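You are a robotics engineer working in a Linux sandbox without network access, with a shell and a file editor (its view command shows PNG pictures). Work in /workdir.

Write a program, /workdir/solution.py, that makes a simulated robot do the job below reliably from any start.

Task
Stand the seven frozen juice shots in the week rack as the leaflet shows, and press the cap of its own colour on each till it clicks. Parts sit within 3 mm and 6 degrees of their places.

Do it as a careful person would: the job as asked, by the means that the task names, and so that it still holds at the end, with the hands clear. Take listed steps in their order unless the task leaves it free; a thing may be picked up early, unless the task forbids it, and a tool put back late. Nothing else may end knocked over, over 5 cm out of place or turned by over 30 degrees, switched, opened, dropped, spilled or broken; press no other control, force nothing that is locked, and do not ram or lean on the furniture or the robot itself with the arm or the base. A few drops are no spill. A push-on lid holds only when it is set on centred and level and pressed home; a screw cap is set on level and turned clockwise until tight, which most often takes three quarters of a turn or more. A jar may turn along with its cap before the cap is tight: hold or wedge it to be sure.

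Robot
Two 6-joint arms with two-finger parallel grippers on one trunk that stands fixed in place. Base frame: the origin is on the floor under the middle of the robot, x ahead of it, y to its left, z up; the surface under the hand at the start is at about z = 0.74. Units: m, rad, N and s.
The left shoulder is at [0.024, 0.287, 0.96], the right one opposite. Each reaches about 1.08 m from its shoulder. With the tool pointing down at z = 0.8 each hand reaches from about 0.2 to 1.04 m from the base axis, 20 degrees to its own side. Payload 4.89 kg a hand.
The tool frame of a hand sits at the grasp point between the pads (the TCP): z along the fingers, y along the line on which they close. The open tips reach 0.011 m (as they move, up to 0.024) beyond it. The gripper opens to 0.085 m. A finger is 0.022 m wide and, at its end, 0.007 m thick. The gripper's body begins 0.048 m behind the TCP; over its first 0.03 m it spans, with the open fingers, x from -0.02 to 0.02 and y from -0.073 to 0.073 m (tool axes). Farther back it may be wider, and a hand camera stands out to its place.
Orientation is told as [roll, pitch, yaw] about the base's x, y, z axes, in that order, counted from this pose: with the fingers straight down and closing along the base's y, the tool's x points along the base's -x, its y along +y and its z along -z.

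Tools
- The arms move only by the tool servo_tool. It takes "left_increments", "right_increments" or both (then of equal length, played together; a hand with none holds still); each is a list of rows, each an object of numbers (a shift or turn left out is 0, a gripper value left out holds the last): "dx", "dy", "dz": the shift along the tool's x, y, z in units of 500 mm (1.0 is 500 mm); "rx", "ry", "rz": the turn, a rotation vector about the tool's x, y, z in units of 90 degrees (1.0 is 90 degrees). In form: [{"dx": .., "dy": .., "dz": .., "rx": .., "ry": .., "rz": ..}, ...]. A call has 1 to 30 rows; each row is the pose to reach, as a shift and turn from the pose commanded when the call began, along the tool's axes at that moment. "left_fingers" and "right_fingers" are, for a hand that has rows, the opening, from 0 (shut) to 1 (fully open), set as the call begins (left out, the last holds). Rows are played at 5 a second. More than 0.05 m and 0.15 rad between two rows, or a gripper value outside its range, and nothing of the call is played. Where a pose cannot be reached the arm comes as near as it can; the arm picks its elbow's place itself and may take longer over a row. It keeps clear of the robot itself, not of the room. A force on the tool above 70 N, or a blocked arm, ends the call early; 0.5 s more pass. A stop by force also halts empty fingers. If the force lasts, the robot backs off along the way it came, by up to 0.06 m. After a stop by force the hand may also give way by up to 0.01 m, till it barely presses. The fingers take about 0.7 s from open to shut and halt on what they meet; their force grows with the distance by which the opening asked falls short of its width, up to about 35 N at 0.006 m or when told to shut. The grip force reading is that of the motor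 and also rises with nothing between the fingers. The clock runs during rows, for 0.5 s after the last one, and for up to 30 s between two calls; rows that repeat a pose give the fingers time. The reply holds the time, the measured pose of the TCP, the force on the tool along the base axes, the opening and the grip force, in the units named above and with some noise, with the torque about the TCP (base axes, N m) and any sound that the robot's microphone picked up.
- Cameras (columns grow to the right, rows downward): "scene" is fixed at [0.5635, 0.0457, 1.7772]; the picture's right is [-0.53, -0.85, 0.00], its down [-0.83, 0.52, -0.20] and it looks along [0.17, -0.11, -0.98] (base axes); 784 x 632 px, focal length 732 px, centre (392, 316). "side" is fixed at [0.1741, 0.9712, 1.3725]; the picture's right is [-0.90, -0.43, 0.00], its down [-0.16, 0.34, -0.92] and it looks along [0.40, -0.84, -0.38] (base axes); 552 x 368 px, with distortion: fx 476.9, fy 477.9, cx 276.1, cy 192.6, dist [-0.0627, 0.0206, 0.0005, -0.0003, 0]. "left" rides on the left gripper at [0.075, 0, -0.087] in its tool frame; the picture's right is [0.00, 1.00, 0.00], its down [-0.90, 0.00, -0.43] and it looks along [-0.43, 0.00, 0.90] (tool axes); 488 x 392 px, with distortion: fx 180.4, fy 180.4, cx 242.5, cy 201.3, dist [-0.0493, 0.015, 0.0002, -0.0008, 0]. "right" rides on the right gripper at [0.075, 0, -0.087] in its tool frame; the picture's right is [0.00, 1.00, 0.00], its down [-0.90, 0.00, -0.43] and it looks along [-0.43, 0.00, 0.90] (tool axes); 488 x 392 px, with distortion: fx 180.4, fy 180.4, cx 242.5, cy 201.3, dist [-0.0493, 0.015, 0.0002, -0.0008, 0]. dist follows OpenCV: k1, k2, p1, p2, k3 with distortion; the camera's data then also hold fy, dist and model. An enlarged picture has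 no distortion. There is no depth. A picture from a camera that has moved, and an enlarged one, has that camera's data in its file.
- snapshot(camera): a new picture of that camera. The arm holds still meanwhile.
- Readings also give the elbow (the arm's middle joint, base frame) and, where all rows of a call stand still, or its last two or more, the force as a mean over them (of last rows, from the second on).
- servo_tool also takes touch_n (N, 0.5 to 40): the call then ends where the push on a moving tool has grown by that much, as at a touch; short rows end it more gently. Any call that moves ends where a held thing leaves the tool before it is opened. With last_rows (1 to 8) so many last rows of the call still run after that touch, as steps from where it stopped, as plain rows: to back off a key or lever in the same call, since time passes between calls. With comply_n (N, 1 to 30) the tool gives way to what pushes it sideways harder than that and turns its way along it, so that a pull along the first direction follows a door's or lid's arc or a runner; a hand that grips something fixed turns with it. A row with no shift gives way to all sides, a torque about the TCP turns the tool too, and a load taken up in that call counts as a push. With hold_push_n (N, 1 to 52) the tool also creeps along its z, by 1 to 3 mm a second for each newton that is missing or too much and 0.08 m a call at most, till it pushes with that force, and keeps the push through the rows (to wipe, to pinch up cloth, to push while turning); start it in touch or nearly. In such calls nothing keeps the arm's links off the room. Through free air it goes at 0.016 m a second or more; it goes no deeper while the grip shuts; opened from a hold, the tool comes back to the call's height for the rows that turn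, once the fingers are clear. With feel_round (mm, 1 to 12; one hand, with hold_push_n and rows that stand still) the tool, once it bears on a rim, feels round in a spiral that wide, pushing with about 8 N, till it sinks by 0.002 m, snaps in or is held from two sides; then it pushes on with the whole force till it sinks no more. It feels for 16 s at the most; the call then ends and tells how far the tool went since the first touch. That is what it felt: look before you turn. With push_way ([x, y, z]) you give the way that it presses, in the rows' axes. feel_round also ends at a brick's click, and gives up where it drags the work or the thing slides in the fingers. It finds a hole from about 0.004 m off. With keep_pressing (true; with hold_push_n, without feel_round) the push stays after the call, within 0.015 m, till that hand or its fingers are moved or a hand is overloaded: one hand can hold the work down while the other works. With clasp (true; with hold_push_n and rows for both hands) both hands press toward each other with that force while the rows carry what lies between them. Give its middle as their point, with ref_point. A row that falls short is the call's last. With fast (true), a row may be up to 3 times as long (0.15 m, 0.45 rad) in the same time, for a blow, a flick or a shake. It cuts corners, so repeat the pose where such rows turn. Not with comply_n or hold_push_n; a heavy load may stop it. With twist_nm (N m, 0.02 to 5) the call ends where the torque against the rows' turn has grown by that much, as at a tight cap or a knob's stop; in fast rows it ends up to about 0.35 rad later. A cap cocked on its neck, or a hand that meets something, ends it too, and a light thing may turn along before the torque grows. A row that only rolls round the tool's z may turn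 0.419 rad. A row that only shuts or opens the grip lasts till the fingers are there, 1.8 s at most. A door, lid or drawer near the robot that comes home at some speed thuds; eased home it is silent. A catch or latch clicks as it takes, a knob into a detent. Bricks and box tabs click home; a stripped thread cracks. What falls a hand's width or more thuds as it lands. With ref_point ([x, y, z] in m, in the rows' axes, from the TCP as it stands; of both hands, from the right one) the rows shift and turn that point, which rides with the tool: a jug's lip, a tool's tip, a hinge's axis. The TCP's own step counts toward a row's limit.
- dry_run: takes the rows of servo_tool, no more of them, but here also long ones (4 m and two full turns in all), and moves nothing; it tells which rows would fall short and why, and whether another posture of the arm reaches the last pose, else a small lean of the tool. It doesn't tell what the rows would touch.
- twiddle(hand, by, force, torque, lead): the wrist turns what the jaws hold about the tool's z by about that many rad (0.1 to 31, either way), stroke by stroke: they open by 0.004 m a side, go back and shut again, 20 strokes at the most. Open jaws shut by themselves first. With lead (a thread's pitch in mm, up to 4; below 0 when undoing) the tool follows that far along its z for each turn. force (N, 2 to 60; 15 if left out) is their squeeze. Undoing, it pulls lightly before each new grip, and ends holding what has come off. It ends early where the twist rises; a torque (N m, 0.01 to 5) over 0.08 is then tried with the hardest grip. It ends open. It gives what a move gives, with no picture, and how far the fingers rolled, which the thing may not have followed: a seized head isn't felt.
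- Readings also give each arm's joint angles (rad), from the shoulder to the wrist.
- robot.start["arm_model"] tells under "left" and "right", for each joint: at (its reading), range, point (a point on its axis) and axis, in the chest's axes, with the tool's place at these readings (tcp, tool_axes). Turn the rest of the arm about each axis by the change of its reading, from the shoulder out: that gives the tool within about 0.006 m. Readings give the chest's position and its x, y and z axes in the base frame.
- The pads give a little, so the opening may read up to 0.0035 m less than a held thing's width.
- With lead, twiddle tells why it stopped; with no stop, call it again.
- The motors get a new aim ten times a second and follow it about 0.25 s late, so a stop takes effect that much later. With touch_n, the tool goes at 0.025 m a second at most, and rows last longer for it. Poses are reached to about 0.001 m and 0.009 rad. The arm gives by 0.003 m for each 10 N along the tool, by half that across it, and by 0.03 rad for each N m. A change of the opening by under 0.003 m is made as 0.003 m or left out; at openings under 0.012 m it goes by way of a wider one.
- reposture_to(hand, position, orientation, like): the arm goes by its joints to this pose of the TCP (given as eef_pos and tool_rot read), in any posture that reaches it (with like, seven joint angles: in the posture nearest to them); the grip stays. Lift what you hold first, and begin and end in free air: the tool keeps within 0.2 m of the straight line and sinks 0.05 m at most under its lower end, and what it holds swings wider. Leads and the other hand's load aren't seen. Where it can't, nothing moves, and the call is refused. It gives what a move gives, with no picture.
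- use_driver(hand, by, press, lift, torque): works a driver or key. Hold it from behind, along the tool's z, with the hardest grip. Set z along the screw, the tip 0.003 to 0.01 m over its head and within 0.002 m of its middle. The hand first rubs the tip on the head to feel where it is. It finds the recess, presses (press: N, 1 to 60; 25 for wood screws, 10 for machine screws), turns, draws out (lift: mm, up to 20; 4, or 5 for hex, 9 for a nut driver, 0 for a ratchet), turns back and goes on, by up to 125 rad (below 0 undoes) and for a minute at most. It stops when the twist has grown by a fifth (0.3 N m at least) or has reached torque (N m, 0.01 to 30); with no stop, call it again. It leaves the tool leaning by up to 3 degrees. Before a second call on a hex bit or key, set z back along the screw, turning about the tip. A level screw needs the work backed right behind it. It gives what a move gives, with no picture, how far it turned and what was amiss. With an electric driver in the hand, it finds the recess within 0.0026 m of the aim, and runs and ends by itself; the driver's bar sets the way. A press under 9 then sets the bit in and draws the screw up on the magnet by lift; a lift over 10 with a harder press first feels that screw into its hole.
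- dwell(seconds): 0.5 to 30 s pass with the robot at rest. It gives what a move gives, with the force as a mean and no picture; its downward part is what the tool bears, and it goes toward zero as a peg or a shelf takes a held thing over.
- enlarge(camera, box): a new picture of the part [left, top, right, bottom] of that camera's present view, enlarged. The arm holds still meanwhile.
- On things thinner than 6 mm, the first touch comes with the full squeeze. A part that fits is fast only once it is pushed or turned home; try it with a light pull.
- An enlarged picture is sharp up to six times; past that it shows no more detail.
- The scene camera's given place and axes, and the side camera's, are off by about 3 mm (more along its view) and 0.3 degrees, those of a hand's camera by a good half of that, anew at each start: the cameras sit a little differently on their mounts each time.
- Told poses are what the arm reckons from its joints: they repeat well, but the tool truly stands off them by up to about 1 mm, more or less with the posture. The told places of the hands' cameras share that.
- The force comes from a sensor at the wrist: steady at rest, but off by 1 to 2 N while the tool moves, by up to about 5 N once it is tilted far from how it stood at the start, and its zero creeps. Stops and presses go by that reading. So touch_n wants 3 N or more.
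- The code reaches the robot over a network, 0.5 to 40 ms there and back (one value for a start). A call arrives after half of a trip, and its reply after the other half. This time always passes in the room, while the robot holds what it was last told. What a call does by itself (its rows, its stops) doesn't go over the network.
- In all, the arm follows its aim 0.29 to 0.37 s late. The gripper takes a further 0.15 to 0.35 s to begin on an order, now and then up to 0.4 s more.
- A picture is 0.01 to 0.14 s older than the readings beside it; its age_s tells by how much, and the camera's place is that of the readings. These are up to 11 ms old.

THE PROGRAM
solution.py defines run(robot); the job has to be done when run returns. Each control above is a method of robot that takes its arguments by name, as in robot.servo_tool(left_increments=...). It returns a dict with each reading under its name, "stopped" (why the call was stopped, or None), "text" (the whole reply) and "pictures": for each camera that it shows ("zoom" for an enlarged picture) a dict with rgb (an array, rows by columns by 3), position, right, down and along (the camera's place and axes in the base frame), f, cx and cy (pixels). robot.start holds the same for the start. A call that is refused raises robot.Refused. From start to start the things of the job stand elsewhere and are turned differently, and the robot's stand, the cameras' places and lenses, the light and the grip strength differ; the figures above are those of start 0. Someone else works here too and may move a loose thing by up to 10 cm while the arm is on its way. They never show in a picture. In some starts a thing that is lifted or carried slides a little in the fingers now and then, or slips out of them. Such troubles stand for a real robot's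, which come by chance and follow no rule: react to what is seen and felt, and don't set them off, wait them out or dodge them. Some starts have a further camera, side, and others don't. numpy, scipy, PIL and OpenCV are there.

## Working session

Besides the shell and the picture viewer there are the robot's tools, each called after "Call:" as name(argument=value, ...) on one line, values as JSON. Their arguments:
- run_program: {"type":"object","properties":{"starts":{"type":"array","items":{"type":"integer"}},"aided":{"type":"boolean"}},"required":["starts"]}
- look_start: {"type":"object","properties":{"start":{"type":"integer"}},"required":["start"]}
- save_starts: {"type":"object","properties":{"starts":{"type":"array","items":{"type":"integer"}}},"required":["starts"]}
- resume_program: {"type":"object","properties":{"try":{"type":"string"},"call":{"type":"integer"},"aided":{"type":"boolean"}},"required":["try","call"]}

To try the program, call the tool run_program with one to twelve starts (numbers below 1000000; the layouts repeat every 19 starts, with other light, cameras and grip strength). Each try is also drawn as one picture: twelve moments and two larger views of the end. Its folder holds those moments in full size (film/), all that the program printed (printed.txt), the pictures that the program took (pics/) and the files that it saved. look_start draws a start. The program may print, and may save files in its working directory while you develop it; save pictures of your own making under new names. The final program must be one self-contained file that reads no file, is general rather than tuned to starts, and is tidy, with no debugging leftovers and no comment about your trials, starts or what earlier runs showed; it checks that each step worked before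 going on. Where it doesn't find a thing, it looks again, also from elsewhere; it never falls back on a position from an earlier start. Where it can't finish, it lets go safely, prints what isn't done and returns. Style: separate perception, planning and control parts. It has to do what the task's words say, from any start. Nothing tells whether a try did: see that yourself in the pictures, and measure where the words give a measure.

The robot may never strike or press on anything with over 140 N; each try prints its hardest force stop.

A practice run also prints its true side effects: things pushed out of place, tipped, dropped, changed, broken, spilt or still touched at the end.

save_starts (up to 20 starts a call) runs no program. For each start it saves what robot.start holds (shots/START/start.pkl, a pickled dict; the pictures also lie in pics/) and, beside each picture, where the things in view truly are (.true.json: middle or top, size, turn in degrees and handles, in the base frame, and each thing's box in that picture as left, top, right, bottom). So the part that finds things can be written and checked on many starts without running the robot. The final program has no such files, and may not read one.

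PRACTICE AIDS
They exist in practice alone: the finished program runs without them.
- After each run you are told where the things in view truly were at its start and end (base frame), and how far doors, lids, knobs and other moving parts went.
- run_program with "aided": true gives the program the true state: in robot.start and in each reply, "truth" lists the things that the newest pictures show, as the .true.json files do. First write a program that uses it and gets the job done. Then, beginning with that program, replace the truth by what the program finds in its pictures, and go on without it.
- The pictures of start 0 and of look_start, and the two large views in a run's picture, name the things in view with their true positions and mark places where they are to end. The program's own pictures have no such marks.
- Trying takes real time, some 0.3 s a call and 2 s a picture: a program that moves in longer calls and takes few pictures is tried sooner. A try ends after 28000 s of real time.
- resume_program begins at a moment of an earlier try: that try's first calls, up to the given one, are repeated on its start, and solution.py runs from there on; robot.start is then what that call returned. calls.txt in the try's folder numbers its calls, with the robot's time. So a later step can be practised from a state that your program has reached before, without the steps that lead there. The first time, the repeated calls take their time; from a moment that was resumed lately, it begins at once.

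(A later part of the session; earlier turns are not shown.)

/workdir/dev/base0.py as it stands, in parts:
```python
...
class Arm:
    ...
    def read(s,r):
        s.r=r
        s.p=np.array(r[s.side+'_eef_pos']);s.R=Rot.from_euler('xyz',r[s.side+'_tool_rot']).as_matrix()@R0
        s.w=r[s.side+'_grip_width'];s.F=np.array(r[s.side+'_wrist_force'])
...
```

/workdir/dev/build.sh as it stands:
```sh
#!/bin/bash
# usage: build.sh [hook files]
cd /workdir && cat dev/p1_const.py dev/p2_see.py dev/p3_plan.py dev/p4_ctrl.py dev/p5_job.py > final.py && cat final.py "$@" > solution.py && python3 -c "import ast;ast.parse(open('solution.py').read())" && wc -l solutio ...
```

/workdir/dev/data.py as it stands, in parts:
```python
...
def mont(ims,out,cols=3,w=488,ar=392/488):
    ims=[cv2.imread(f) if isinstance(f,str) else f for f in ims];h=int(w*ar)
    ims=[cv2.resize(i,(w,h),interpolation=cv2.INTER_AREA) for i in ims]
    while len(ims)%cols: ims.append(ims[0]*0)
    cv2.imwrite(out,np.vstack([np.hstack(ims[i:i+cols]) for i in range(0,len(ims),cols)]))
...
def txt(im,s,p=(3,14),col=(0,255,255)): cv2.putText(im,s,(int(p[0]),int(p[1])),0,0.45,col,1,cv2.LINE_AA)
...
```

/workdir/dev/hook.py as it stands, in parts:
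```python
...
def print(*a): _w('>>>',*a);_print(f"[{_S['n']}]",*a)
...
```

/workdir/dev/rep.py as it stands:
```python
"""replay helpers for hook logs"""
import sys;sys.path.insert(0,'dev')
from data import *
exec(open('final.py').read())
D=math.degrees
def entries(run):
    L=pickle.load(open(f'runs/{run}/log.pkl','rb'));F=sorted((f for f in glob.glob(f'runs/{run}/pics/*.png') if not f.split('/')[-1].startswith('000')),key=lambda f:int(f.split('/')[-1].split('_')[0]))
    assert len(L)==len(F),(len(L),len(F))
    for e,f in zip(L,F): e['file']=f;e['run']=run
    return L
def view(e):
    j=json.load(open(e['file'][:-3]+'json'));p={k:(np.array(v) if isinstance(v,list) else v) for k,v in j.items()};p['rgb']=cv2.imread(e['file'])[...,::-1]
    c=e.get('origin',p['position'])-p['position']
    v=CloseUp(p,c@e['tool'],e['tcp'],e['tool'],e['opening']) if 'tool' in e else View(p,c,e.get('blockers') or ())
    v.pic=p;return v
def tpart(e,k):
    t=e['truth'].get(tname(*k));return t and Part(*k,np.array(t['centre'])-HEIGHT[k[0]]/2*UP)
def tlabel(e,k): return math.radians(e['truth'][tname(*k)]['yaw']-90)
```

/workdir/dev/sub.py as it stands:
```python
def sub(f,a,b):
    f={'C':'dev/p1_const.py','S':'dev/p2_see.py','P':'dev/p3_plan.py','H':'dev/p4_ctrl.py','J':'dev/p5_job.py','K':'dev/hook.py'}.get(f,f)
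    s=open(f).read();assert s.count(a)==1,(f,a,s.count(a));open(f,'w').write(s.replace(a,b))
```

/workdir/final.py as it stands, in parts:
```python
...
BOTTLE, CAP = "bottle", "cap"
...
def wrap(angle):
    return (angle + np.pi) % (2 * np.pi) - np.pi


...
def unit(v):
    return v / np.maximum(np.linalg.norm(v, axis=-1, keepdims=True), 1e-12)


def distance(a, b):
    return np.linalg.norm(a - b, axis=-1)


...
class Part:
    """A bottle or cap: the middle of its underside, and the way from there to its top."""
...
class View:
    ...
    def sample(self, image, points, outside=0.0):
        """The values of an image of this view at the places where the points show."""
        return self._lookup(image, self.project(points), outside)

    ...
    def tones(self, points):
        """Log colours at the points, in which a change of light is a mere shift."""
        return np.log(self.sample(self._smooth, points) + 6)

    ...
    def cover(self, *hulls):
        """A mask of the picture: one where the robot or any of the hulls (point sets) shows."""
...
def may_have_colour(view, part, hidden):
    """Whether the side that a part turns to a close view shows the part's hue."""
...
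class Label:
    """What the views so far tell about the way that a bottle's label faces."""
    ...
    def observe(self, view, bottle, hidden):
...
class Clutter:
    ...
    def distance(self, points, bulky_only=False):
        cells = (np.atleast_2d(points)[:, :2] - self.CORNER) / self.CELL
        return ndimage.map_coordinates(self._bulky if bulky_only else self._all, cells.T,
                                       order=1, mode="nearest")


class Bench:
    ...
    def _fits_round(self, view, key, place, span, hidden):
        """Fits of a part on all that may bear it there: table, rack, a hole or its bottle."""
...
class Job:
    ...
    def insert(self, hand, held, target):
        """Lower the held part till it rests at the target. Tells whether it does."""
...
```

```bash
cd /workdir && cat dev/sub.py && cat > /tmp/e1.py <<'EOF'
import sys;sys.path.insert(0,'/workdir/dev')
from sub import sub
sub('S','''        bare = (view.tones(below) + view.tones(above)).mean(1, keepdims=True) / 2
        change = view.tones(band) - bare
        if self.only_print:
            dark = ndimage.uniform_filter(-change.mean(2), 2).max(1)
            mark = ndimage.grey_closing(dark, 9, mode="wrap") / 0.16
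        else:
            mark = np.linalg.norm(change, axis=2).mean(1) / 0.5
        facing = (unit((view.origin - band[:, 0]) * (1, 1, 0)) * out).sum(1)
        covered = view.sample(hidden, np.hstack([below, band, above]), outside=1.0).max(1)
        weight = np.clip(3 * (facing - 0.45), 0, 1) * (1 - covered)
        self.votes += weight * (2 * np.minimum(mark, 1) - 1)
''','''        facing = (unit((view.origin - band[:, 0]) * (1, 1, 0)) * out).sum(1)
        covered = view.sample(hidden, np.hstack([below, band, above]), outside=1.0).max(1)
        weight = np.clip(3 * (facing - 0.45), 0, 1) * (1 - covered)
        below, above = view.tones(below).mean(1), view.tones(above).mean(1)
        if (weight > 0.5).any():    # where the bottle's tone is odd, something stands before it
            weight *= np.clip(4 - 5 * distance(above, np.median(above[weight > 0.5], 0)), 0, 1)
        self.votes += weight * (2 * np.minimum(self._mark(view.tones(band), below, above), 1) - 1)

    def _mark(self, band, below, above):
        """For each way: how far the band's tones stand out from the bare bottle's round it."""
        if self.only_print:
            dark = ndimage.uniform_filter(((below + above)[:, None] / 2 - band).mean(2), 2)
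            return ndimage.grey_closing(dark.max(1), 9, mode="wrap") / 0.16
        shading = above - below
        share = ((band.mean(1) - below) * shading).sum(1) / ((shading ** 2).sum(1) + 1e-6)
        bare = below + np.clip(share, 0, 1)[:, None] * shading
        return distance(band, bare[:, None]).mean(1) / 0.5
''')
sub('S','''        fits = [(part, support) for part, support in self._fits_round(view, key, place, span, hidden)
                if support > least and may_have_colour(view, part, hidden)]
''','''        fits = [found for found in self._fits_round(view, key, place, span, hidden)
                if found[1] > least and may_have_colour(view, found[0], hidden)]
''')
EOF
python3 /tmp/e1.py; dev/build.sh; awk 'length>100{print FILENAME": "FNR": "length}' final.py
cat > dev/t50.py <<'EOF'
import ast,re,sys,collections
src=open('final.py').read();t=ast.parse(src)
defs=[]
for n in ast.walk(t):
    if isinstance(n,(ast.FunctionDef,ast.ClassDef)): defs.append(n.name)
for n in t.body:
    if isinstance(n,ast.Assign):
        for x in ast.walk(n.targets[0]):
            if isinstance(x,ast.Name): defs.append(x.id)
    if isinstance(n,(ast.Import,ast.ImportFrom)): defs+= [(a.asname or a.name) for a in n.names]
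use=collections.Counter()
for n in ast.walk(t):
    if isinstance(n,ast.Name) and isinstance(n.ctx,ast.Load): use[n.id]+=1
    if isinstance(n,ast.Attribute) and isinstance(n.ctx,ast.Load): use[n.attr]+=1
print('unused',[d for d in defs if not use[d]])
print('attrs',sorted({n.attr for n in ast.walk(t) if isinstance(n,ast.Attribute) and isinstance(n.ctx,ast.Store) and not use[n.attr]}))
import builtins
for f in ast.walk(t):
    if isinstance(f,ast.FunctionDef):
        ld={n.id for n in ast.walk(f) if isinstance(n,ast.Name) and isinstance(n.ctx,ast.Load)}
        st={n.id for n in ast.walk(f) if isinstance(n,ast.Name) and isinstance(n.ctx,ast.Store)}|{a.arg for a in f.args.args}
        u=[x for x in st-ld if x not in('_','self')]
        if u: print(f.name,u)
allst={n.id for n in ast.walk(t) if isinstance(n,ast.Name) and isinstance(n.ctx,ast.Store)}|{a.arg for n in ast.walk(t) if isinstance(n,ast.arguments) for a in n.args+n.kwonlyargs+[x for x in (n.vararg,n.kwarg) if x]}|set(defs)|set(dir(builtins))|{n.name for n in ast.walk(t) if isinstance(n,ast.ExceptHandler)}
print('undefined',{n.id for n in ast.walk(t) if isinstance(n,ast.Name)}-allst)
EOF
python3 dev/t50.py
```

```text
def sub(f,a,b):
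    f={'C':'dev/p1_const.py','S':'dev/p2_see.py','P':'dev/p3_plan.py','H':'dev/p4_ctrl.py','J':'dev/p5_job.py','K':'dev/hook.py'}.get(f,f)
    s=open(f).read();assert s.count(a)==1,(f,a,s.count(a));open(f,'w').write(s.replace(a,b))
2016 solution.py
unused ['__getitem__']
attrs []
undefined set()
```

```bash
cd /workdir && cat > dev/t51.py <<'EOF'
import sys;sys.path.insert(0,'dev')
from rep import *
for run,ns in(('016_start19',(11,30,32,54)),('015_start104',(11,13,15,17,19))):
  L=Label('yellow');last=None
  for e in entries(run):
    if e['n'] in ns:
        v=view(e);k=(BOTTLE,'yellow');b=Part(*(e['res'] if e['tag']!='held' else e['part']));tl=tlabel(e,k)
        if last is not None and abs(wrap(tl-last))>0.03: L=Label('yellow')
        last=tl;L.observe(v,b,v.cover());print(run,e['n'],round(D(wrap(L.way-tl)),1),round(D(L.doubt),1))
EOF
python3 dev/t51.py; ls runs/015_start100; diff final.py solution.py && echo clean
```

```text
016_start19 11 0.0 2.0
016_start19 30 -3.0 6.0
016_start19 32 -2.5 3.5
016_start19 54 -0.5 1.5
015_start104 11 4.0 81.0
015_start104 13 -2.5 9.5
015_start104 15 5.5 3.5
015_start104 17 6.0 3.0
015_start104 19 4.5 1.5
calls.txt
film
film.png
log.pkl
pics
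printed.txt
solution.py
trace.txt
clean
```

Call:
run_program(starts=[200,201,202,203,204,205,206,207,208,209,210,211], aided=false)

```text
start 200: the program ran to its end; ended at 667 s after 330 calls; force stops 0; side effects: none; picture: runs/017_start200/film.png
truly, at the start (base frame, m): week rack middle [0.803, -0.076, 0.755], turned -82.0 degrees; ginger shot bottle middle [0.608, -0.134, 0.781], turned 29.0 degrees; kale shot bottle middle [0.556, -0.043, 0.781], turned 108.0 degrees; beet shot bottle middle [0.73, 0.096, 0.781], turned -169.0 degrees; carrot shot bottle middle [0.759, 0.18, 0.781], turned -99.0 degrees; coconut shot bottle middle [0.583, 0.152, 0.781], turned -147.0 degrees; berry shot bottle middle [0.624, -0.062, 0.781], turned 90.0 degrees; melon shot bottle middle [0.676, -0.001, 0.781], turned -163.0 degrees; yellow bottle cap middle [0.678, -0.431, 0.748], turned -173.0 degrees; green bottle cap middle [0.718, -0.31, 0.748], turned -113.0 degrees; purple bottle cap middle [0.688, -0.368, 0.748], turned -58.0 degrees; orange bottle cap middle [0.533, -0.176, 0.748], turned -22.0 degrees; white bottle cap middle [0.792, -0.263, 0.748], turned -71.0 degrees; red bottle cap middle [0.827, -0.384, 0.748], turned 7.0 degrees; pink bottle cap middle [0.682, -0.201, 0.748], turned 135.0 degrees; hopper middle [0.665, 0.39, 0.766], turned -90.0 degrees
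truly, at the end (base frame, m): week rack middle [0.803, -0.076, 0.755], turned -82.0 degrees; ginger shot bottle middle [0.825, 0.019, 0.789], turned -81.0 degrees; kale shot bottle middle [0.834, -0.042, 0.789], turned -81.0 degrees; beet shot bottle middle [0.842, -0.1, 0.789], turned -82.0 degrees; carrot shot bottle middle [0.849, -0.159, 0.789], turned -83.0 degrees; coconut shot bottle middle [0.771, -0.019, 0.789], turned -80.0 degrees; berry shot bottle middle [0.779, -0.079, 0.789], turned -82.0 degrees; melon shot bottle middle [0.787, -0.138, 0.789], turned -81.0 degrees; yellow bottle cap middle [0.825, 0.019, 0.825], turned -99.0 degrees; green bottle cap middle [0.834, -0.042, 0.825], turned -113.0 degrees; purple bottle cap middle [0.842, -0.1, 0.825], turned -58.0 degrees; orange bottle cap middle [0.849, -0.159, 0.825], turned -22.0 degrees; white bottle cap middle [0.771, -0.019, 0.825], turned -71.0 degrees; red bottle cap middle [0.779, -0.079, 0.825], turned 53.0 degrees; pink bottle cap middle [0.787, -0.138, 0.825], turned 135.0 degrees; hopper middle [0.665, 0.39, 0.766], turned -90.0 degrees
All seven shots stand in the rack with their caps on.

start 201: the program ran to its end; ended at 741 s after 348 calls; force stops 0; side effects: none; picture: runs/017_start201/film.png
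truly, at the start (base frame, m): week rack middle [0.853, -0.021, 0.755], turned -96.0 degrees; ginger shot bottle middle [0.619, -0.047, 0.781], turned 57.0 degrees; kale shot bottle middle [0.974, 0.342, 0.781], turned 18.0 degrees; beet shot bottle middle [1.03, 0.24, 0.781], turned -20.0 degrees; carrot shot bottle middle [0.717, 0.039, 0.781], turned 124.0 degrees; coconut shot bottle middle [0.928, 0.249, 0.781], turned -152.0 degrees; berry shot bottle middle [0.653, 0.192, 0.781], turned 20.0 degrees; melon shot bottle middle [0.71, 0.18, 0.781], turned -91.0 degrees; yellow bottle cap middle [0.722, -0.223, 0.748], turned -159.0 degrees; green bottle cap middle [0.722, -0.096, 0.748], turned -79.0 degrees; purple bottle cap middle [0.697, -0.158, 0.748], turned -10.0 degrees; orange bottle cap middle [0.873, -0.206, 0.748], turned -80.0 degrees; white bottle cap middle [0.667, -0.233, 0.748], turned -50.0 degrees; red bottle cap middle [0.746, -0.282, 0.748], turned 157.0 degrees; pink bottle cap middle [0.955, -0.31, 0.748], turned -103.0 degrees; hopper middle [0.715, 0.44, 0.766], turned -90.0 degrees
truly, at the end (base frame, m): week rack middle [0.853, -0.021, 0.755], turned -97.0 degrees; ginger shot bottle middle [0.9, 0.063, 0.789], turned -95.0 degrees; kale shot bottle middle [0.892, 0.004, 0.789], turned -96.0 degrees; beet shot bottle middle [0.885, -0.055, 0.789], turned -97.0 degrees; carrot shot bottle middle [0.877, -0.115, 0.789], turned -97.0 degrees; coconut shot bottle middle [0.838, 0.042, 0.789], turned -92.0 degrees; berry shot bottle middle [0.83, -0.019, 0.789], turned -97.0 degrees; melon shot bottle middle [0.822, -0.078, 0.789], turned -96.0 degrees; yellow bottle cap middle [0.9, 0.063, 0.825], turned -159.0 degrees; green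 bottle cap middle [0.892, 0.004, 0.825], turned -79.0 degrees; purple bottle cap middle [0.885, -0.055, 0.825], turned -9.0 degrees; orange bottle cap middle [0.877, -0.115, 0.825], turned -80.0 degrees; white bottle cap middle [0.838, 0.042, 0.825], turned -49.0 degrees; red bottle cap middle [0.83, -0.019, 0.825], turned 156.0 degrees; pink bottle cap middle [0.822, -0.078, 0.825], turned -103.0 degrees; hopper middle [0.715, 0.44, 0.766], turned -90.0 degrees
All seven shots stand in the rack with their caps on.

start 202: the program ran to its end; ended at 686 s after 350 calls; force stops 0; side effects: none; picture: runs/017_start202/film.png
truly, at the start (base frame, m): week rack middle [0.836, -0.017, 0.755], turned -92.0 degrees; ginger shot bottle middle [0.587, 0.176, 0.781], turned 56.0 degrees; kale shot bottle middle [0.684, 0.136, 0.781], turned 16.0 degrees; beet shot bottle middle [0.843, 0.144, 0.781], turned 175.0 degrees; carrot shot bottle middle [0.553, 0.044, 0.781], turned -62.0 degrees; coconut shot bottle middle [0.608, -0.03, 0.781], turned -83.0 degrees; berry shot bottle middle [0.631, 0.31, 0.781], turned 108.0 degrees; melon shot bottle middle [0.774, 0.18, 0.781], turned 114.0 degrees; yellow bottle cap middle [0.835, -0.315, 0.748], turned -62.0 degrees; green bottle cap middle [0.653, -0.114, 0.748], turned -30.0 degrees; purple bottle cap middle [0.711, 0.222, 0.748], turned -25.0 degrees; orange bottle cap middle [0.95, -0.277, 0.748], turned -175.0 degrees; white bottle cap middle [0.694, 0.073, 0.748], turned -86.0 degrees; red bottle cap middle [0.733, -0.313, 0.748], turned 131.0 degrees; pink bottle cap middle [0.881, -0.195, 0.748], turned 41.0 degrees; hopper middle [0.715, 0.44, 0.766], turned -90.0 degrees
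truly, at the end (base frame, m): week rack middle [0.836, -0.017, 0.755], turned -92.0 degrees; ginger shot bottle middle [0.873, 0.072, 0.789], turned -91.0 degrees; kale shot bottle middle [0.871, 0.012, 0.789], turned -91.0 degrees; beet shot bottle middle [0.87, -0.049, 0.789], turned -90.0 degrees; carrot shot bottle middle [0.867, -0.107, 0.789], turned -92.0 degrees; coconut shot bottle middle [0.815, 0.045, 0.789], turned -89.0 degrees; berry shot bottle middle [0.813, -0.015, 0.789], turned -91.0 degrees; melon shot bottle middle [0.81, -0.075, 0.789], turned -91.0 degrees; yellow bottle cap middle [0.873, 0.072, 0.825], turned -62.0 degrees; green bottle cap middle [0.871, 0.012, 0.825], turned -30.0 degrees; purple bottle cap middle [0.87, -0.049, 0.825], turned -25.0 degrees; orange bottle cap middle [0.867, -0.107, 0.825], turned -175.0 degrees; white bottle cap middle [0.815, 0.045, 0.825], turned -86.0 degrees; red bottle cap middle [0.813, -0.015, 0.825], turned 131.0 degrees; pink bottle cap middle [0.81, -0.075, 0.825], turned 41.0 degrees; hopper middle [0.715, 0.44, 0.766], turned -90.0 degrees
All seven shots stand in the rack with their caps on.

start 203: the program ran to its end; ended at 666 s after 334 calls; force stops 0; side effects: none; picture: runs/017_start203/film.png
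truly, at the start (base frame, m): week rack middle [0.788, -0.029, 0.755], turned -83.0 degrees; ginger shot bottle middle [0.596, 0.074, 0.781], turned 29.0 degrees; kale shot bottle middle [0.656, -0.053, 0.781], turned 53.0 degrees; beet shot bottle middle [0.88, 0.234, 0.781], turned -172.0 degrees; carrot shot bottle middle [0.49, 0.04, 0.781], turned -128.0 degrees; coconut shot bottle middle [0.574, -0.085, 0.781], turned -106.0 degrees; berry shot bottle middle [0.598, 0.19, 0.781], turned 104.0 degrees; melon shot bottle middle [0.659, 0.147, 0.781], turned -76.0 degrees; yellow bottle cap middle [0.932, -0.291, 0.748], turned -175.0 degrees; green bottle cap middle [0.672, 0.021, 0.748], turned -88.0 degrees; purple bottle cap middle [0.834, -0.365, 0.748], turned -2.0 degrees; orange bottle cap middle [0.614, -0.163, 0.748], turned -178.0 degrees; white bottle cap middle [0.589, -0.27, 0.748], turned -34.0 degrees; red bottle cap middle [0.799, -0.25, 0.748], turned -37.0 degrees; pink bottle cap middle [0.753, -0.379, 0.748], turned 106.0 degrees; hopper middle [0.665, 0.44, 0.766], turned -90.0 degrees
truly, at the end (base frame, m): week rack middle [0.788, -0.029, 0.755], turned -83.0 degrees; ginger shot bottle middle [0.813, 0.063, 0.789], turned -83.0 degrees; kale shot bottle middle [0.819, 0.006, 0.789], turned -82.0 degrees; beet shot bottle middle [0.825, -0.056, 0.789], turned -82.0 degrees; carrot shot bottle middle [0.834, -0.114, 0.789], turned -84.0 degrees; coconut shot bottle middle [0.756, 0.028, 0.789], turned -82.0 degrees; berry shot bottle middle [0.765, -0.032, 0.789], turned -84.0 degrees; melon shot bottle middle [0.771, -0.091, 0.789], turned -82.0 degrees; yellow bottle cap middle [0.813, 0.063, 0.825], turned 175.0 degrees; green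 bottle cap middle [0.819, 0.006, 0.825], turned -88.0 degrees; purple bottle cap middle [0.825, -0.056, 0.825], turned -2.0 degrees; orange bottle cap middle [0.834, -0.114, 0.825], turned -173.0 degrees; white bottle cap middle [0.756, 0.028, 0.825], turned -34.0 degrees; red bottle cap middle [0.765, -0.032, 0.825], turned -36.0 degrees; pink bottle cap middle [0.771, -0.091, 0.825], turned 107.0 degrees; hopper middle [0.665, 0.44, 0.766], turned -90.0 degrees
pink cap: it is not where it should be
All seven shots stand in the rack with their caps on.

start 204: the program ran to its end; ended at 905 s after 435 calls; force stops 0; side effects: none; picture: runs/017_start204/film.png
truly, at the start (base frame, m): week rack middle [0.757, -0.045, 0.755], turned -96.0 degrees; ginger shot bottle middle [0.57, 0.268, 0.781], turned -142.0 degrees; kale shot bottle middle [0.74, 0.185, 0.781], turned 156.0 degrees; beet shot bottle middle [0.582, 0.33, 0.781], turned 163.0 degrees; carrot shot bottle middle [0.807, 0.193, 0.781], turned -100.0 degrees; coconut shot bottle middle [0.58, 0.101, 0.781], turned 152.0 degrees; berry shot bottle middle [0.602, 0.175, 0.781], turned -74.0 degrees; melon shot bottle middle [0.633, 0.028, 0.781], turned 108.0 degrees; yellow bottle cap middle [0.783, -0.314, 0.748], turned 172.0 degrees; green bottle cap middle [0.539, -0.097, 0.748], turned -59.0 degrees; purple bottle cap middle [0.771, -0.227, 0.748], turned 10.0 degrees; orange bottle cap middle [0.642, -0.234, 0.748], turned 154.0 degrees; white bottle cap middle [0.478, -0.154, 0.748], turned -90.0 degrees; red bottle cap middle [0.626, -0.045, 0.748], turned -153.0 degrees; pink bottle cap middle [0.687, -0.338, 0.748], turned -87.0 degrees; pulp cup middle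 [0.74, 0.368, 0.793], turned -90.0 degrees
truly, at the end (base frame, m): week rack middle [0.758, -0.045, 0.755], turned -96.0 degrees; ginger shot bottle middle [0.802, 0.04, 0.789], turned -96.0 degrees; kale shot bottle middle [0.794, -0.019, 0.789], turned -96.0 degrees; beet shot bottle middle [0.79, -0.079, 0.789], turned -96.0 degrees; carrot shot bottle middle [0.783, -0.138, 0.789], turned -93.0 degrees; coconut shot bottle middle [0.739, 0.017, 0.789], turned -94.0 degrees; berry shot bottle middle [0.734, -0.044, 0.789], turned -96.0 degrees; melon shot bottle middle [0.726, -0.103, 0.789], turned -97.0 degrees; yellow bottle cap middle [0.802, 0.04, 0.825], turned 173.0 degrees; green bottle cap middle [0.794, -0.019, 0.825], turned -59.0 degrees; purple bottle cap middle [0.79, -0.079, 0.825], turned 10.0 degrees; orange bottle cap middle [0.783, -0.138, 0.825], turned 152.0 degrees; white bottle cap middle [0.739, 0.017, 0.825], turned -90.0 degrees; red bottle cap middle [0.734, -0.044, 0.825], turned -153.0 degrees; pink bottle cap middle [0.726, -0.103, 0.825], turned -86.0 degrees; hopper middle [0.615, 0.44, 0.766], turned -90.0 degrees
purple bottle: it slipped out of the fingers
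purple bottle: it is not where it should be
All seven shots stand in the rack with their caps on.

start 205: the program ran to its end; ended at 1003 s after 497 calls; force stops 0; side effects: none; picture: runs/017_start205/film.png
truly, at the start (base frame, m): week rack middle [0.716, -0.106, 0.755], turned 92.0 degrees; ginger shot bottle middle [0.688, 0.128, 0.781], turned 86.0 degrees; kale shot bottle middle [0.575, 0.012, 0.781], turned -124.0 degrees; beet shot bottle middle [0.704, 0.215, 0.781], turned -133.0 degrees; carrot shot bottle middle [0.58, -0.076, 0.781], turned 130.0 degrees; coconut shot bottle middle [0.515, 0.141, 0.781], turned -2.0 degrees; berry shot bottle middle [0.884, 0.226, 0.781], turned -135.0 degrees; melon shot bottle middle [0.635, 0.213, 0.781], turned -55.0 degrees; yellow bottle cap middle [0.692, -0.296, 0.748], turned -139.0 degrees; green bottle cap middle [0.445, -0.272, 0.748], turned 146.0 degrees; purple bottle cap middle [0.516, -0.222, 0.748], turned 113.0 degrees; orange bottle cap middle [0.636, -0.436, 0.748], turned -4.0 degrees; white bottle cap middle [0.548, -0.152, 0.748], turned 63.0 degrees; red bottle cap middle [0.504, -0.082, 0.748], turned -171.0 degrees; pink bottle cap middle [0.603, -0.313, 0.748], turned 25.0 degrees; pulp cup middle [0.69, 0.318, 0.793], turned -90.0 degrees
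truly, at the end (base frame, m): week rack middle [0.716, -0.106, 0.755], turned 92.0 degrees; ginger shot bottle middle [0.684, -0.198, 0.789], turned 92.0 degrees; kale shot bottle middle [0.682, -0.138, 0.789], turned 93.0 degrees; beet shot bottle middle [0.679, -0.077, 0.789], turned 93.0 degrees; carrot shot bottle middle [0.678, -0.018, 0.789], turned 93.0 degrees; coconut shot bottle middle [0.742, -0.166, 0.789], turned 93.0 degrees; berry shot bottle middle [0.739, -0.105, 0.789], turned 92.0 degrees; melon shot bottle middle [0.739, -0.045, 0.789], turned 93.0 degrees; yellow bottle cap middle [0.684, -0.198, 0.825], turned -139.0 degrees; green bottle cap middle [0.682, -0.138, 0.825], turned 142.0 degrees; purple bottle cap middle [0.679, -0.077, 0.825], turned 113.0 degrees; orange bottle cap middle [0.678, -0.018, 0.825], turned 81.0 degrees; white bottle cap middle [0.742, -0.166, 0.825], turned 63.0 degrees; red bottle cap middle [0.739, -0.105, 0.825], turned -171.0 degrees; pink bottle cap middle [0.739, -0.045, 0.825], turned 25.0 degrees; hopper middle [0.565, 0.39, 0.766], turned -90.0 degrees
purple bottle: its label does not face the front
purple bottle: it was moved
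purple bottle: the fingers did not close on it
purple bottle: it was moved
purple bottle: the fingers did not close on it
purple bottle: it was moved
green cap: it is not where it should be
white bottle: its label does not face the front
All seven shots stand in the rack with their caps on.

start 206: the program ran to its end; ended at 741 s after 358 calls; force stops 0; side effects: none; picture: runs/017_start206/film.png
truly, at the start (base frame, m): week rack middle [0.832, -0.016, 0.755], turned -92.0 degrees; ginger shot bottle middle [0.638, 0.039, 0.781], turned 73.0 degrees; kale shot bottle middle [0.49, 0.187, 0.781], turned 101.0 degrees; beet shot bottle middle [0.777, 0.145, 0.781], turned 94.0 degrees; carrot shot bottle middle [0.557, 0.035, 0.781], turned -26.0 degrees; coconut shot bottle middle [0.846, 0.207, 0.781], turned 105.0 degrees; berry shot bottle middle [0.947, 0.247, 0.781], turned -49.0 degrees; melon shot bottle middle [0.631, 0.182, 0.781], turned 158.0 degrees; yellow bottle cap middle [0.857, -0.183, 0.748], turned 29.0 degrees; green bottle cap middle [0.68, -0.23, 0.748], turned 48.0 degrees; purple bottle cap middle [0.599, -0.329, 0.748], turned 28.0 degrees; orange bottle cap middle [0.665, -0.134, 0.748], turned -159.0 degrees; white bottle cap middle [0.611, -0.213, 0.748], turned 13.0 degrees; red bottle cap middle [0.733, -0.085, 0.748], turned -89.0 degrees; pink bottle cap middle [0.783, -0.188, 0.748], turned -160.0 degrees; hopper middle [0.665, 0.44, 0.766], turned -90.0 degrees
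truly, at the end (base frame, m): week rack middle [0.832, -0.016, 0.755], turned -92.0 degrees; ginger shot bottle middle [0.869, 0.072, 0.789], turned -92.0 degrees; kale shot bottle middle [0.869, 0.013, 0.789], turned -93.0 degrees; beet shot bottle middle [0.865, -0.048, 0.789], turned -92.0 degrees; carrot shot bottle middle [0.863, -0.107, 0.789], turned -92.0 degrees; coconut shot bottle middle [0.81, 0.045, 0.789], turned -90.0 degrees; berry shot bottle middle [0.807, -0.016, 0.789], turned -92.0 degrees; melon shot bottle middle [0.807, -0.075, 0.789], turned -92.0 degrees; yellow bottle cap middle [0.869, 0.072, 0.825], turned 15.0 degrees; green bottle cap middle [0.869, 0.013, 0.825], turned 48.0 degrees; purple bottle cap middle [0.865, -0.048, 0.825], turned 103.0 degrees; orange bottle cap middle [0.863, -0.107, 0.825], turned -159.0 degrees; white bottle cap middle [0.81, 0.045, 0.825], turned 13.0 degrees; red bottle cap middle [0.807, -0.016, 0.825], turned -74.0 degrees; pink bottle cap middle [0.807, -0.075, 0.825], turned -175.0 degrees; hopper middle [0.665, 0.44, 0.766], turned -90.0 degrees
purple cap: it is not where it should be
All seven shots stand in the rack with their caps on.

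start 207: the program ran to its end; ended at 725 s after 361 calls; force stops 0; side effects: none; picture: runs/017_start207/film.png
truly, at the start (base frame, m): week rack middle [0.81, -0.02, 0.755], turned -90.0 degrees; ginger shot bottle middle [0.805, 0.214, 0.781], turned 93.0 degrees; kale shot bottle middle [0.839, -0.225, 0.781], turned 139.0 degrees; beet shot bottle middle [0.851, 0.155, 0.781], turned 6.0 degrees; carrot shot bottle middle [0.68, 0.207, 0.781], turned -93.0 degrees; coconut shot bottle middle [0.571, 0.047, 0.781], turned -64.0 degrees; berry shot bottle middle [0.718, 0.295, 0.781], turned 76.0 degrees; melon shot bottle middle [0.635, 0.082, 0.781], turned 74.0 degrees; yellow bottle cap middle [0.668, -0.004, 0.748], turned -143.0 degrees; green bottle cap middle [0.601, -0.06, 0.748], turned -161.0 degrees; purple bottle cap middle [0.792, -0.325, 0.748], turned 23.0 degrees; orange bottle cap middle [0.717, -0.194, 0.748], turned -22.0 degrees; white bottle cap middle [0.706, -0.128, 0.748], turned 52.0 degrees; red bottle cap middle [0.698, 0.074, 0.748], turned 71.0 degrees; pink bottle cap middle [0.618, -0.276, 0.748], turned -37.0 degrees; pulp cup middle [0.79, 0.368, 0.793], turned -90.0 degrees
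truly, at the end (base frame, m): week rack middle [0.812, -0.022, 0.755], turned -90.0 degrees; ginger shot bottle middle [0.846, 0.069, 0.789], turned -89.0 degrees; kale shot bottle middle [0.847, 0.009, 0.789], turned -90.0 degrees; beet shot bottle middle [0.848, -0.052, 0.789], turned -91.0 degrees; carrot shot bottle middle [0.848, -0.112, 0.789], turned -90.0 degrees; coconut shot bottle middle [0.788, 0.039, 0.789], turned -88.0 degrees; berry shot bottle middle [0.787, -0.022, 0.789], turned -89.0 degrees; melon shot bottle middle [0.787, -0.082, 0.789], turned -87.0 degrees; yellow bottle cap middle [0.846, 0.069, 0.825], turned -142.0 degrees; green bottle cap middle [0.847, 0.009, 0.825], turned -161.0 degrees; purple bottle cap middle [0.848, -0.052, 0.825], turned 23.0 degrees; orange bottle cap middle [0.848, -0.112, 0.825], turned -26.0 degrees; white bottle cap middle [0.788, 0.039, 0.825], turned 51.0 degrees; red bottle cap middle [0.787, -0.022, 0.825], turned 71.0 degrees; pink bottle cap middle [0.787, -0.082, 0.825], turned -36.0 degrees; hopper middle [0.665, 0.44, 0.766], turned -90.0 degrees
All seven shots stand in the rack with their caps on.

start 208: the program ran to its end; ended at 720 s after 360 calls; force stops 0; side effects: none; picture: runs/017_start208/film.png
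truly, at the start (base frame, m): week rack middle [0.783, -0.02, 0.755], turned -93.0 degrees; ginger shot bottle middle [0.45, 0.055, 0.781], turned -12.0 degrees; kale shot bottle middle [0.617, -0.25, 0.781], turned 17.0 degrees; beet shot bottle middle [0.937, 0.244, 0.781], turned 104.0 degrees; carrot shot bottle middle [0.689, 0.274, 0.781], turned -96.0 degrees; coconut shot bottle middle [0.576, 0.159, 0.781], turned 89.0 degrees; berry shot bottle middle [0.797, 0.201, 0.781], turned 165.0 degrees; melon shot bottle middle [0.587, 0.29, 0.781], turned 125.0 degrees; yellow bottle cap middle [0.725, -0.354, 0.748], turned -141.0 degrees; green bottle cap middle [0.688, -0.202, 0.748], turned 38.0 degrees; purple bottle cap middle [0.612, 0.044, 0.748], turned 19.0 degrees; orange bottle cap middle [0.501, -0.017, 0.748], turned -175.0 degrees; white bottle cap middle [0.501, -0.216, 0.748], turned 0.0 degrees; red bottle cap middle [0.665, -0.073, 0.748], turned 167.0 degrees; pink bottle cap middle [0.763, -0.246, 0.748], turned -77.0 degrees; pulp cup middle [0.74, 0.368, 0.793], turned -90.0 degrees
truly, at the end (base frame, m): week rack middle [0.783, -0.02, 0.755], turned -93.0 degrees; ginger shot bottle middle [0.822, 0.069, 0.789], turned -93.0 degrees; kale shot bottle middle [0.819, 0.007, 0.789], turned -94.0 degrees; beet shot bottle middle [0.815, -0.051, 0.789], turned -95.0 degrees; carrot shot bottle middle [0.813, -0.112, 0.789], turned -95.0 degrees; coconut shot bottle middle [0.762, 0.04, 0.789], turned -94.0 degrees; berry shot bottle middle [0.759, -0.02, 0.789], turned -93.0 degrees; melon shot bottle middle [0.756, -0.079, 0.789], turned -93.0 degrees; yellow bottle cap middle [0.822, 0.069, 0.825], turned -132.0 degrees; green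 bottle cap middle [0.819, 0.007, 0.825], turned 35.0 degrees; purple bottle cap middle [0.815, -0.051, 0.825], turned 19.0 degrees; orange bottle cap middle [0.813, -0.112, 0.825], turned -168.0 degrees; white bottle cap middle [0.762, 0.04, 0.825], turned 3.0 degrees; red bottle cap middle [0.759, -0.02, 0.825], turned 167.0 degrees; pink bottle cap middle [0.756, -0.079, 0.825], turned -77.0 degrees; hopper middle [0.615, 0.44, 0.766], turned -90.0 degrees
orange cap: it is not where it should be
All seven shots stand in the rack with their caps on.

start 209: the program ran to its end; ended at 690 s after 330 calls; force stops 0; side effects: none; picture: runs/017_start209/film.png
truly, at the start (base frame, m): week rack middle [0.853, -0.082, 0.755], turned -86.0 degrees; ginger shot bottle middle [0.871, 0.202, 0.781], turned -126.0 degrees; kale shot bottle middle [0.556, 0.099, 0.781], turned -90.0 degrees; beet shot bottle middle [0.809, 0.239, 0.781], turned 179.0 degrees; carrot shot bottle middle [0.697, -0.068, 0.781], turned 145.0 degrees; coconut shot bottle middle [0.744, 0.137, 0.781], turned 68.0 degrees; berry shot bottle middle [0.666, -0.003, 0.781], turned -162.0 degrees; melon shot bottle middle [0.918, 0.114, 0.781], turned -171.0 degrees; yellow bottle cap middle [0.819, -0.266, 0.748], turned 35.0 degrees; green bottle cap middle [0.612, -0.176, 0.748], turned 57.0 degrees; purple bottle cap middle [0.734, -0.259, 0.748], turned -4.0 degrees; orange bottle cap middle [0.898, -0.272, 0.748], turned -6.0 degrees; white bottle cap middle [0.538, -0.169, 0.748], turned 129.0 degrees; red bottle cap middle [0.871, -0.326, 0.748], turned -95.0 degrees; pink bottle cap middle [0.733, -0.163, 0.748], turned -74.0 degrees; hopper middle [0.715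, 0.39, 0.766], turned -90.0 degrees
truly, at the end (base frame, m): week rack middle [0.854, -0.082, 0.755], turned -86.0 degrees; ginger shot bottle middle [0.884, 0.01, 0.789], turned -83.0 degrees; kale shot bottle middle [0.886, -0.051, 0.789], turned -85.0 degrees; beet shot bottle middle [0.891, -0.11, 0.789], turned -87.0 degrees; carrot shot bottle middle [0.895, -0.169, 0.789], turned -86.0 degrees; coconut shot bottle middle [0.826, -0.025, 0.789], turned -86.0 degrees; berry shot bottle middle [0.831, -0.083, 0.789], turned -84.0 degrees; melon shot bottle middle [0.834, -0.143, 0.789], turned -86.0 degrees; yellow bottle cap middle [0.884, 0.01, 0.825], turned 36.0 degrees; green bottle cap middle [0.886, -0.051, 0.825], turned 52.0 degrees; purple bottle cap middle [0.891, -0.11, 0.825], turned -8.0 degrees; orange bottle cap middle [0.895, -0.169, 0.825], turned -6.0 degrees; white bottle cap middle [0.826, -0.025, 0.825], turned 129.0 degrees; red bottle cap middle [0.831, -0.083, 0.825], turned -95.0 degrees; pink bottle cap middle [0.834, -0.143, 0.825], turned -75.0 degrees; hopper middle [0.715, 0.39, 0.766], turned -90.0 degrees
All seven shots stand in the rack with their caps on.

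start 210: the program ran to its end; ended at 713 s after 348 calls; force stops 0; side effects: none; picture: runs/017_start210/film.png
truly, at the start (base frame, m): week rack middle [0.831, 0.026, 0.755], turned -87.0 degrees; ginger shot bottle middle [0.787, 0.245, 0.781], turned 43.0 degrees; kale shot bottle middle [0.682, 0.211, 0.781], turned 16.0 degrees; beet shot bottle middle [0.684, 0.063, 0.781], turned 137.0 degrees; carrot shot bottle middle [0.695, -0.165, 0.781], turned -163.0 degrees; coconut shot bottle middle [0.612, 0.016, 0.781], turned 61.0 degrees; berry shot bottle middle [0.886, 0.266, 0.781], turned 88.0 degrees; melon shot bottle middle [0.514, 0.155, 0.781], turned 121.0 degrees; yellow bottle cap middle [0.74, -0.232, 0.748], turned 59.0 degrees; green bottle cap middle [0.578, -0.048, 0.748], turned -1.0 degrees; purple bottle cap middle [0.725, -0.008, 0.748], turned -109.0 degrees; orange bottle cap middle [0.866, -0.201, 0.748], turned -18.0 degrees; white bottle cap middle [0.589, -0.203, 0.748], turned -99.0 degrees; red bottle cap middle [0.624, -0.118, 0.748], turned 39.0 degrees; pink bottle cap middle [0.809, -0.182, 0.748], turned 139.0 degrees; hopper middle [0.665, 0.44, 0.766], turned -90.0 degrees
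truly, at the end (base frame, m): week rack middle [0.831, 0.026, 0.755], turned -87.0 degrees; ginger shot bottle middle [0.862, 0.119, 0.789], turned -88.0 degrees; kale shot bottle middle [0.865, 0.059, 0.789], turned -87.0 degrees; beet shot bottle middle [0.868, -0.001, 0.789], turned -88.0 degrees; carrot shot bottle middle [0.87, -0.061, 0.789], turned -87.0 degrees; coconut shot bottle middle [0.803, 0.086, 0.789], turned -86.0 degrees; berry shot bottle middle [0.808, 0.026, 0.789], turned -88.0 degrees; melon shot bottle middle [0.81, -0.035, 0.789], turned -86.0 degrees; yellow bottle cap middle [0.862, 0.119, 0.825], turned 59.0 degrees; green bottle cap middle [0.865, 0.059, 0.825], turned 30.0 degrees; purple bottle cap middle [0.868, -0.001, 0.825], turned -108.0 degrees; orange bottle cap middle [0.87, -0.061, 0.825], turned -18.0 degrees; white bottle cap middle [0.803, 0.086, 0.825], turned -98.0 degrees; red bottle cap middle [0.808, 0.026, 0.825], turned 39.0 degrees; pink bottle cap middle [0.81, -0.035, 0.825], turned 140.0 degrees; hopper middle [0.665, 0.44, 0.766], turned -90.0 degrees
All seven shots stand in the rack with their caps on.

start 211: the program ran to its end; ended at 714 s after 351 calls; force stops 0; side effects: none; picture: runs/017_start211/film.png
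truly, at the start (base frame, m): week rack middle [0.825, -0.004, 0.755], turned -84.0 degrees; ginger shot bottle middle [0.931, 0.293, 0.781], turned 133.0 degrees; kale shot bottle middle [0.692, 0.219, 0.781], turned 170.0 degrees; beet shot bottle middle [0.843, 0.243, 0.781], turned -175.0 degrees; carrot shot bottle middle [0.53, 0.094, 0.781], turned 146.0 degrees; coconut shot bottle middle [0.606, 0.114, 0.781], turned -146.0 degrees; berry shot bottle middle [0.592, 0.183, 0.781], turned -63.0 degrees; melon shot bottle middle [0.696, -0.043, 0.781], turned -82.0 degrees; yellow bottle cap middle [0.824, -0.332, 0.748], turned 168.0 degrees; green bottle cap middle [0.57, -0.081, 0.748], turned -166.0 degrees; purple bottle cap middle [0.701, 0.083, 0.748], turned 159.0 degrees; orange bottle cap middle [0.852, -0.19, 0.748], turned -137.0 degrees; white bottle cap middle [0.567, -0.242, 0.748], turned 34.0 degrees; red bottle cap middle [0.713, -0.258, 0.748], turned 156.0 degrees; pink bottle cap middle [0.772, -0.19, 0.748], turned 32.0 degrees; pulp cup middle [0.79, 0.368, 0.793], turned -90.0 degrees
truly, at the end (base frame, m): week rack middle [0.825, -0.004, 0.755], turned -84.0 degrees; ginger shot bottle middle [0.85, 0.09, 0.789], turned -84.0 degrees; kale shot bottle middle [0.857, 0.03, 0.789], turned -83.0 degrees; beet shot bottle middle [0.863, -0.029, 0.789], turned -84.0 degrees; carrot shot bottle middle [0.868, -0.089, 0.789], turned -80.0 degrees; coconut shot bottle middle [0.795, 0.055, 0.789], turned -82.0 degrees; berry shot bottle middle [0.8, -0.007, 0.789], turned -84.0 degrees; melon shot bottle middle [0.807, -0.066, 0.789], turned -84.0 degrees; yellow bottle cap middle [0.85, 0.09, 0.825], turned 168.0 degrees; green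 bottle cap middle [0.857, 0.03, 0.825], turned -166.0 degrees; purple bottle cap middle [0.863, -0.029, 0.825], turned 107.0 degrees; orange bottle cap middle [0.868, -0.089, 0.825], turned -137.0 degrees; white bottle cap middle [0.795, 0.055, 0.825], turned 34.0 degrees; red bottle cap middle [0.8, -0.007, 0.825], turned 156.0 degrees; pink bottle cap middle [0.807, -0.066, 0.825], turned 32.0 degrees; hopper middle [0.665, 0.44, 0.766], turned -90.0 degrees
purple cap: it is not where it should be
All seven shots stand in the rack with their caps on.
```

View /workdir/runs/017_start205/film.png

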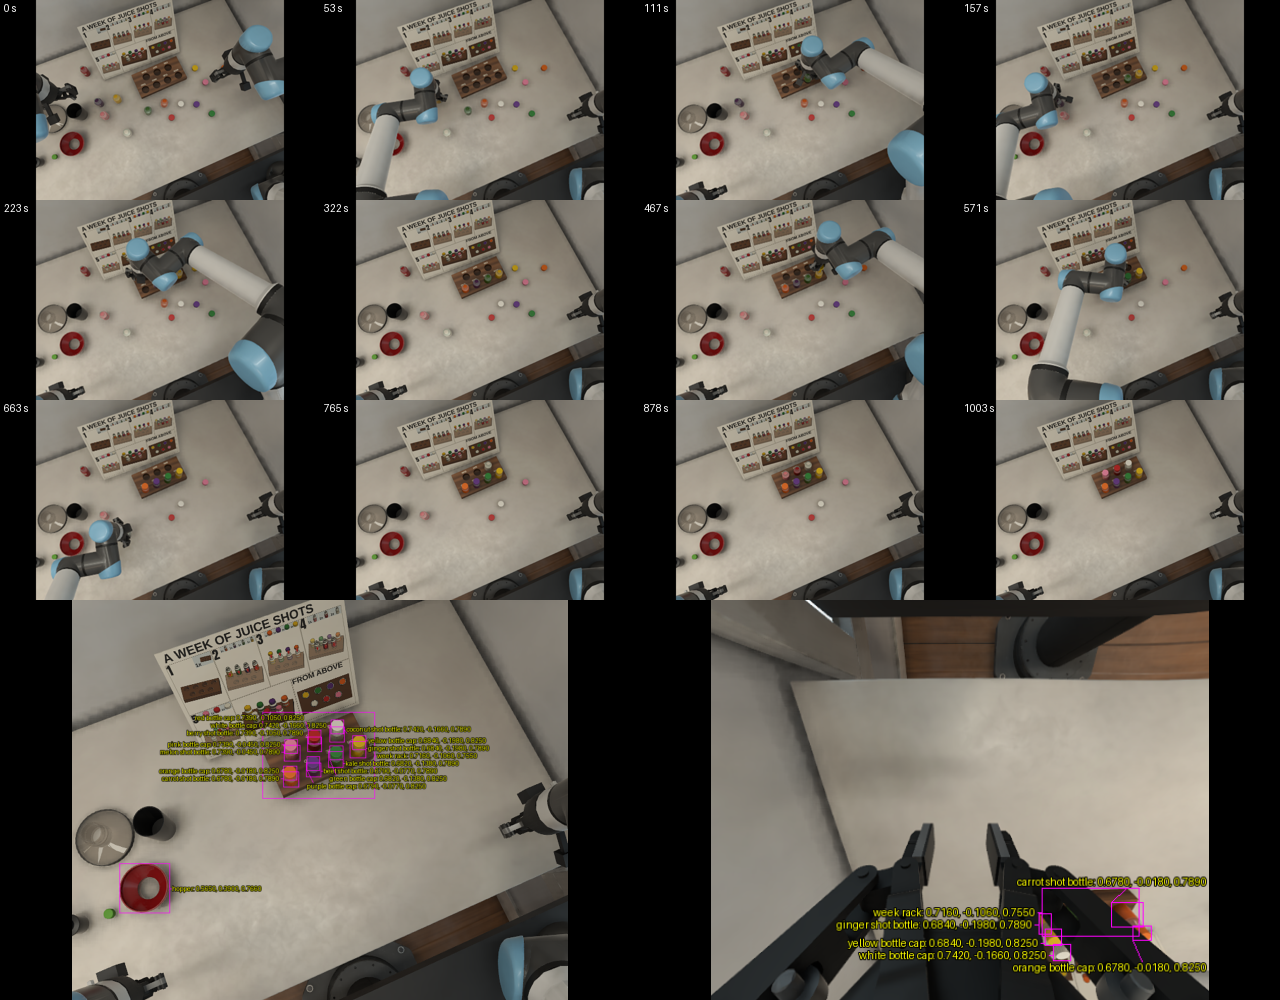

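```bash
cd /workdir; sed -n 55,175p runs/017_start205/calls.txt | cut -c1-150; ls runs/017_start205/pics | grep png | tr '\n' ' ' | cut -c1-1500
```

```text
55 125.6 s servo_tool
56 125.7 s enlarge
57 130.5 s servo_tool
58 130.5 s snapshot
59 139.4 s servo_tool
60 139.4 s enlarge
61 144.4 s servo_tool
62 145.5 s servo_tool
63 148.4 s servo_tool
64 148.5 s enlarge
65 149.7 s servo_tool
66 154.6 s servo_tool
67 154.6 s enlarge
68 156.6 s servo_tool
69 158.7 s servo_tool
70 162.2 s servo_tool
71 165.5 s servo_tool
72 165.6 s enlarge
73 166.9 s servo_tool
74 169.0 s servo_tool
75 171.8 s servo_tool
76 172.7 s servo_tool
77 174.6 s servo_tool
78 176.3 s servo_tool
79 176.4 s enlarge
80 182.2 s servo_tool
81 182.3 s enlarge
82 186.3 s servo_tool
83 186.3 s snapshot
84 193.8 s servo_tool
85 193.8 s enlarge
86 197.5 s servo_tool
87 202.2 s servo_tool
88 202.3 s enlarge
89 206.2 s servo_tool
90 206.2 s enlarge
91 210.2 s servo_tool
92 210.2 s snapshot
93 218.1 s servo_tool
94 218.1 s enlarge
95 223.1 s servo_tool
96 223.2 s enlarge
97 228.8 s servo_tool
98 228.9 s enlarge
99 230.1 s servo_tool
100 230.1 s enlarge
101 233.5 s servo_tool
102 233.5 s enlarge
103 234.7 s servo_tool
104 235.8 s servo_tool
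105 237.0 s servo_tool
106 240.3 s servo_tool
107 240.3 s enlarge
108 241.5 s servo_tool
109 242.6 s servo_tool
110 243.7 s servo_tool
111 245.8 s servo_tool
112 247.7 s servo_tool
113 249.2 s servo_tool
114 252.4 s servo_tool
115 252.4 s snapshot
116 260.0 s servo_tool
117 260.0 s enlarge
118 263.3 s servo_tool
119 263.3 s enlarge
120 264.6 s servo_tool
121 264.6 s enlarge
122 265.9 s servo_tool
123 265.9 s enlarge
124 269.5 s servo_tool
125 273.2 s servo_tool
126 273.3 s enlarge
127 277.1 s servo_tool
128 277.1 s snapshot
129 285.2 s servo_tool
130 285.2 s enlarge
131 288.5 s servo_tool
132 288.5 s enlarge
133 291.6 s servo_tool
134 291.6 s enlarge
135 292.8 s servo_tool
136 297.5 s servo_tool
137 297.5 s enlarge
138 299.5 s servo_tool
139 301.6 s servo_tool
140 304.2 s servo_tool
141 304.2 s enlarge
142 306.5 s servo_tool
143 309.2 s servo_tool
144 310.1 s servo_tool
145 312.0 s servo_tool
146 313.7 s servo_tool
147 313.8 s enlarge
148 317.1 s servo_tool
149 317.1 s enlarge
150 321.9 s servo_tool
151 321.9 s snapshot
152 329.6 s servo_tool
153 330.7 s servo_tool
154 330.7 s enlarge
155 334.4 s servo_tool
156 334.4 s enlarge
157 339.2 s servo_tool
158 339.2 s enlarge
159 345.0 s servo_tool
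160 345.0 s enlarge
161 349.4 s servo_tool
162 349.4 s enlarge
163 350.6 s servo_tool
164 353.9 s servo_tool
165 353.9 s enlarge
166 355.2 s servo_tool
167 356.3 s servo_tool
168 358.2 s servo_tool
169 360.3 s servo_tool
170 361.8 s servo_tool
171 365.1 s servo_tool
172 365.1 s snapshot
173 373.6 s servo_tool
174 373.6 s enlarge
175 377.1 s servo_tool
000_left.png 000_right.png 000_scene.png 000_side.png 002_zoom.png 005_zoom.png 006_scene.png 009_zoom.png 011_scene.png 014_zoom.png 017_zoom.png 021_zoom.png 027_zoom.png 032_zoom.png 040_zoom.png 043_zoom.png 045_scene.png 048_zoom.png 050_zoom.png 053_zoom.png 059_zoom.png 067_zoom.png 071_zoom.png 073_scene.png 076_zoom.png 081_zoom.png 084_zoom.png 091_zoom.png 099_zoom.png 101_zoom.png 104_scene.png 106_zoom.png 110_zoom.png 112_zoom.png 115_scene.png 117_zoom.png 120_zoom.png 122_zoom.png 124_zoom.png 126_zoom.png 132_zoom.png 141_scene.png 143_zoom.png 145_zoom.png 147_zoom.png 150_zoom.png 153_zoom.png 155_scene.png 157_zoom.png 159_zoom.png 161_zoom.png 165_zoom.png 169_zoom.png 176_zoom.png 178_zoom.png 180_scene.png 183_zoom.png 185_zoom.png 188_zoom.png 190_zoom.png 192_zoom.png 195_zoom.png 203_scene.png 205_zoom.png 207_zoom.png 209_zoom.png 211_scene.png 213_zoom.png 215_zoom.png 219_zoom.png 223_zoom.png 227_zoom.png 237_zoom.png 239_zoom.png 241_scene.png 243_zoom.png 245_zoom.png 249_zoom.png 254_zoom.png 264_zoom.png 266_scene.png 268_zoom.png 270_zoom.png 273_zoom.png 276_scene.png 278_zoom.png 280_zoom.png 282_zoom.png 286_zoom.png 294_zoom.png 296_scene.png 299_zoom.png 301_zoom.png 303_zoom.png 307_zoom.png 315_zoom.png 318_scene.png 320_zoom.png 322_zoom.png 325_zoom.png 329_zoom.png 340_zoom.png 343_scene.png 346_zoom.png 349_zoom.png 352_zoom.png 355_zoom.png 360_zoom.png 367_zoom.png 369_zoom.png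 371_zoom.png 374_scene.png 377_zoom.png 379_zoom.pn
```

```bash
cd /workdir && python3 - <<'EOF'
import sys;sys.path.insert(0,'dev')
from data import *
ns=[76,81,84,91,99,101,106,110,112,117,120,122,124,126,132,143,145,147,150,153,157,159,161,165,169,176,178,183,185,188]
ims=[]
for n in ns:
    im=cv2.imread(f'runs/017_start205/pics/{n:03d}_zoom.png');im=cv2.resize(im,(300,241),interpolation=cv2.INTER_AREA);txt(im,str(n));ims.append(im)
mont(ims,'v/m205.png',6,300)
EOF
```

```text
(no output)
```

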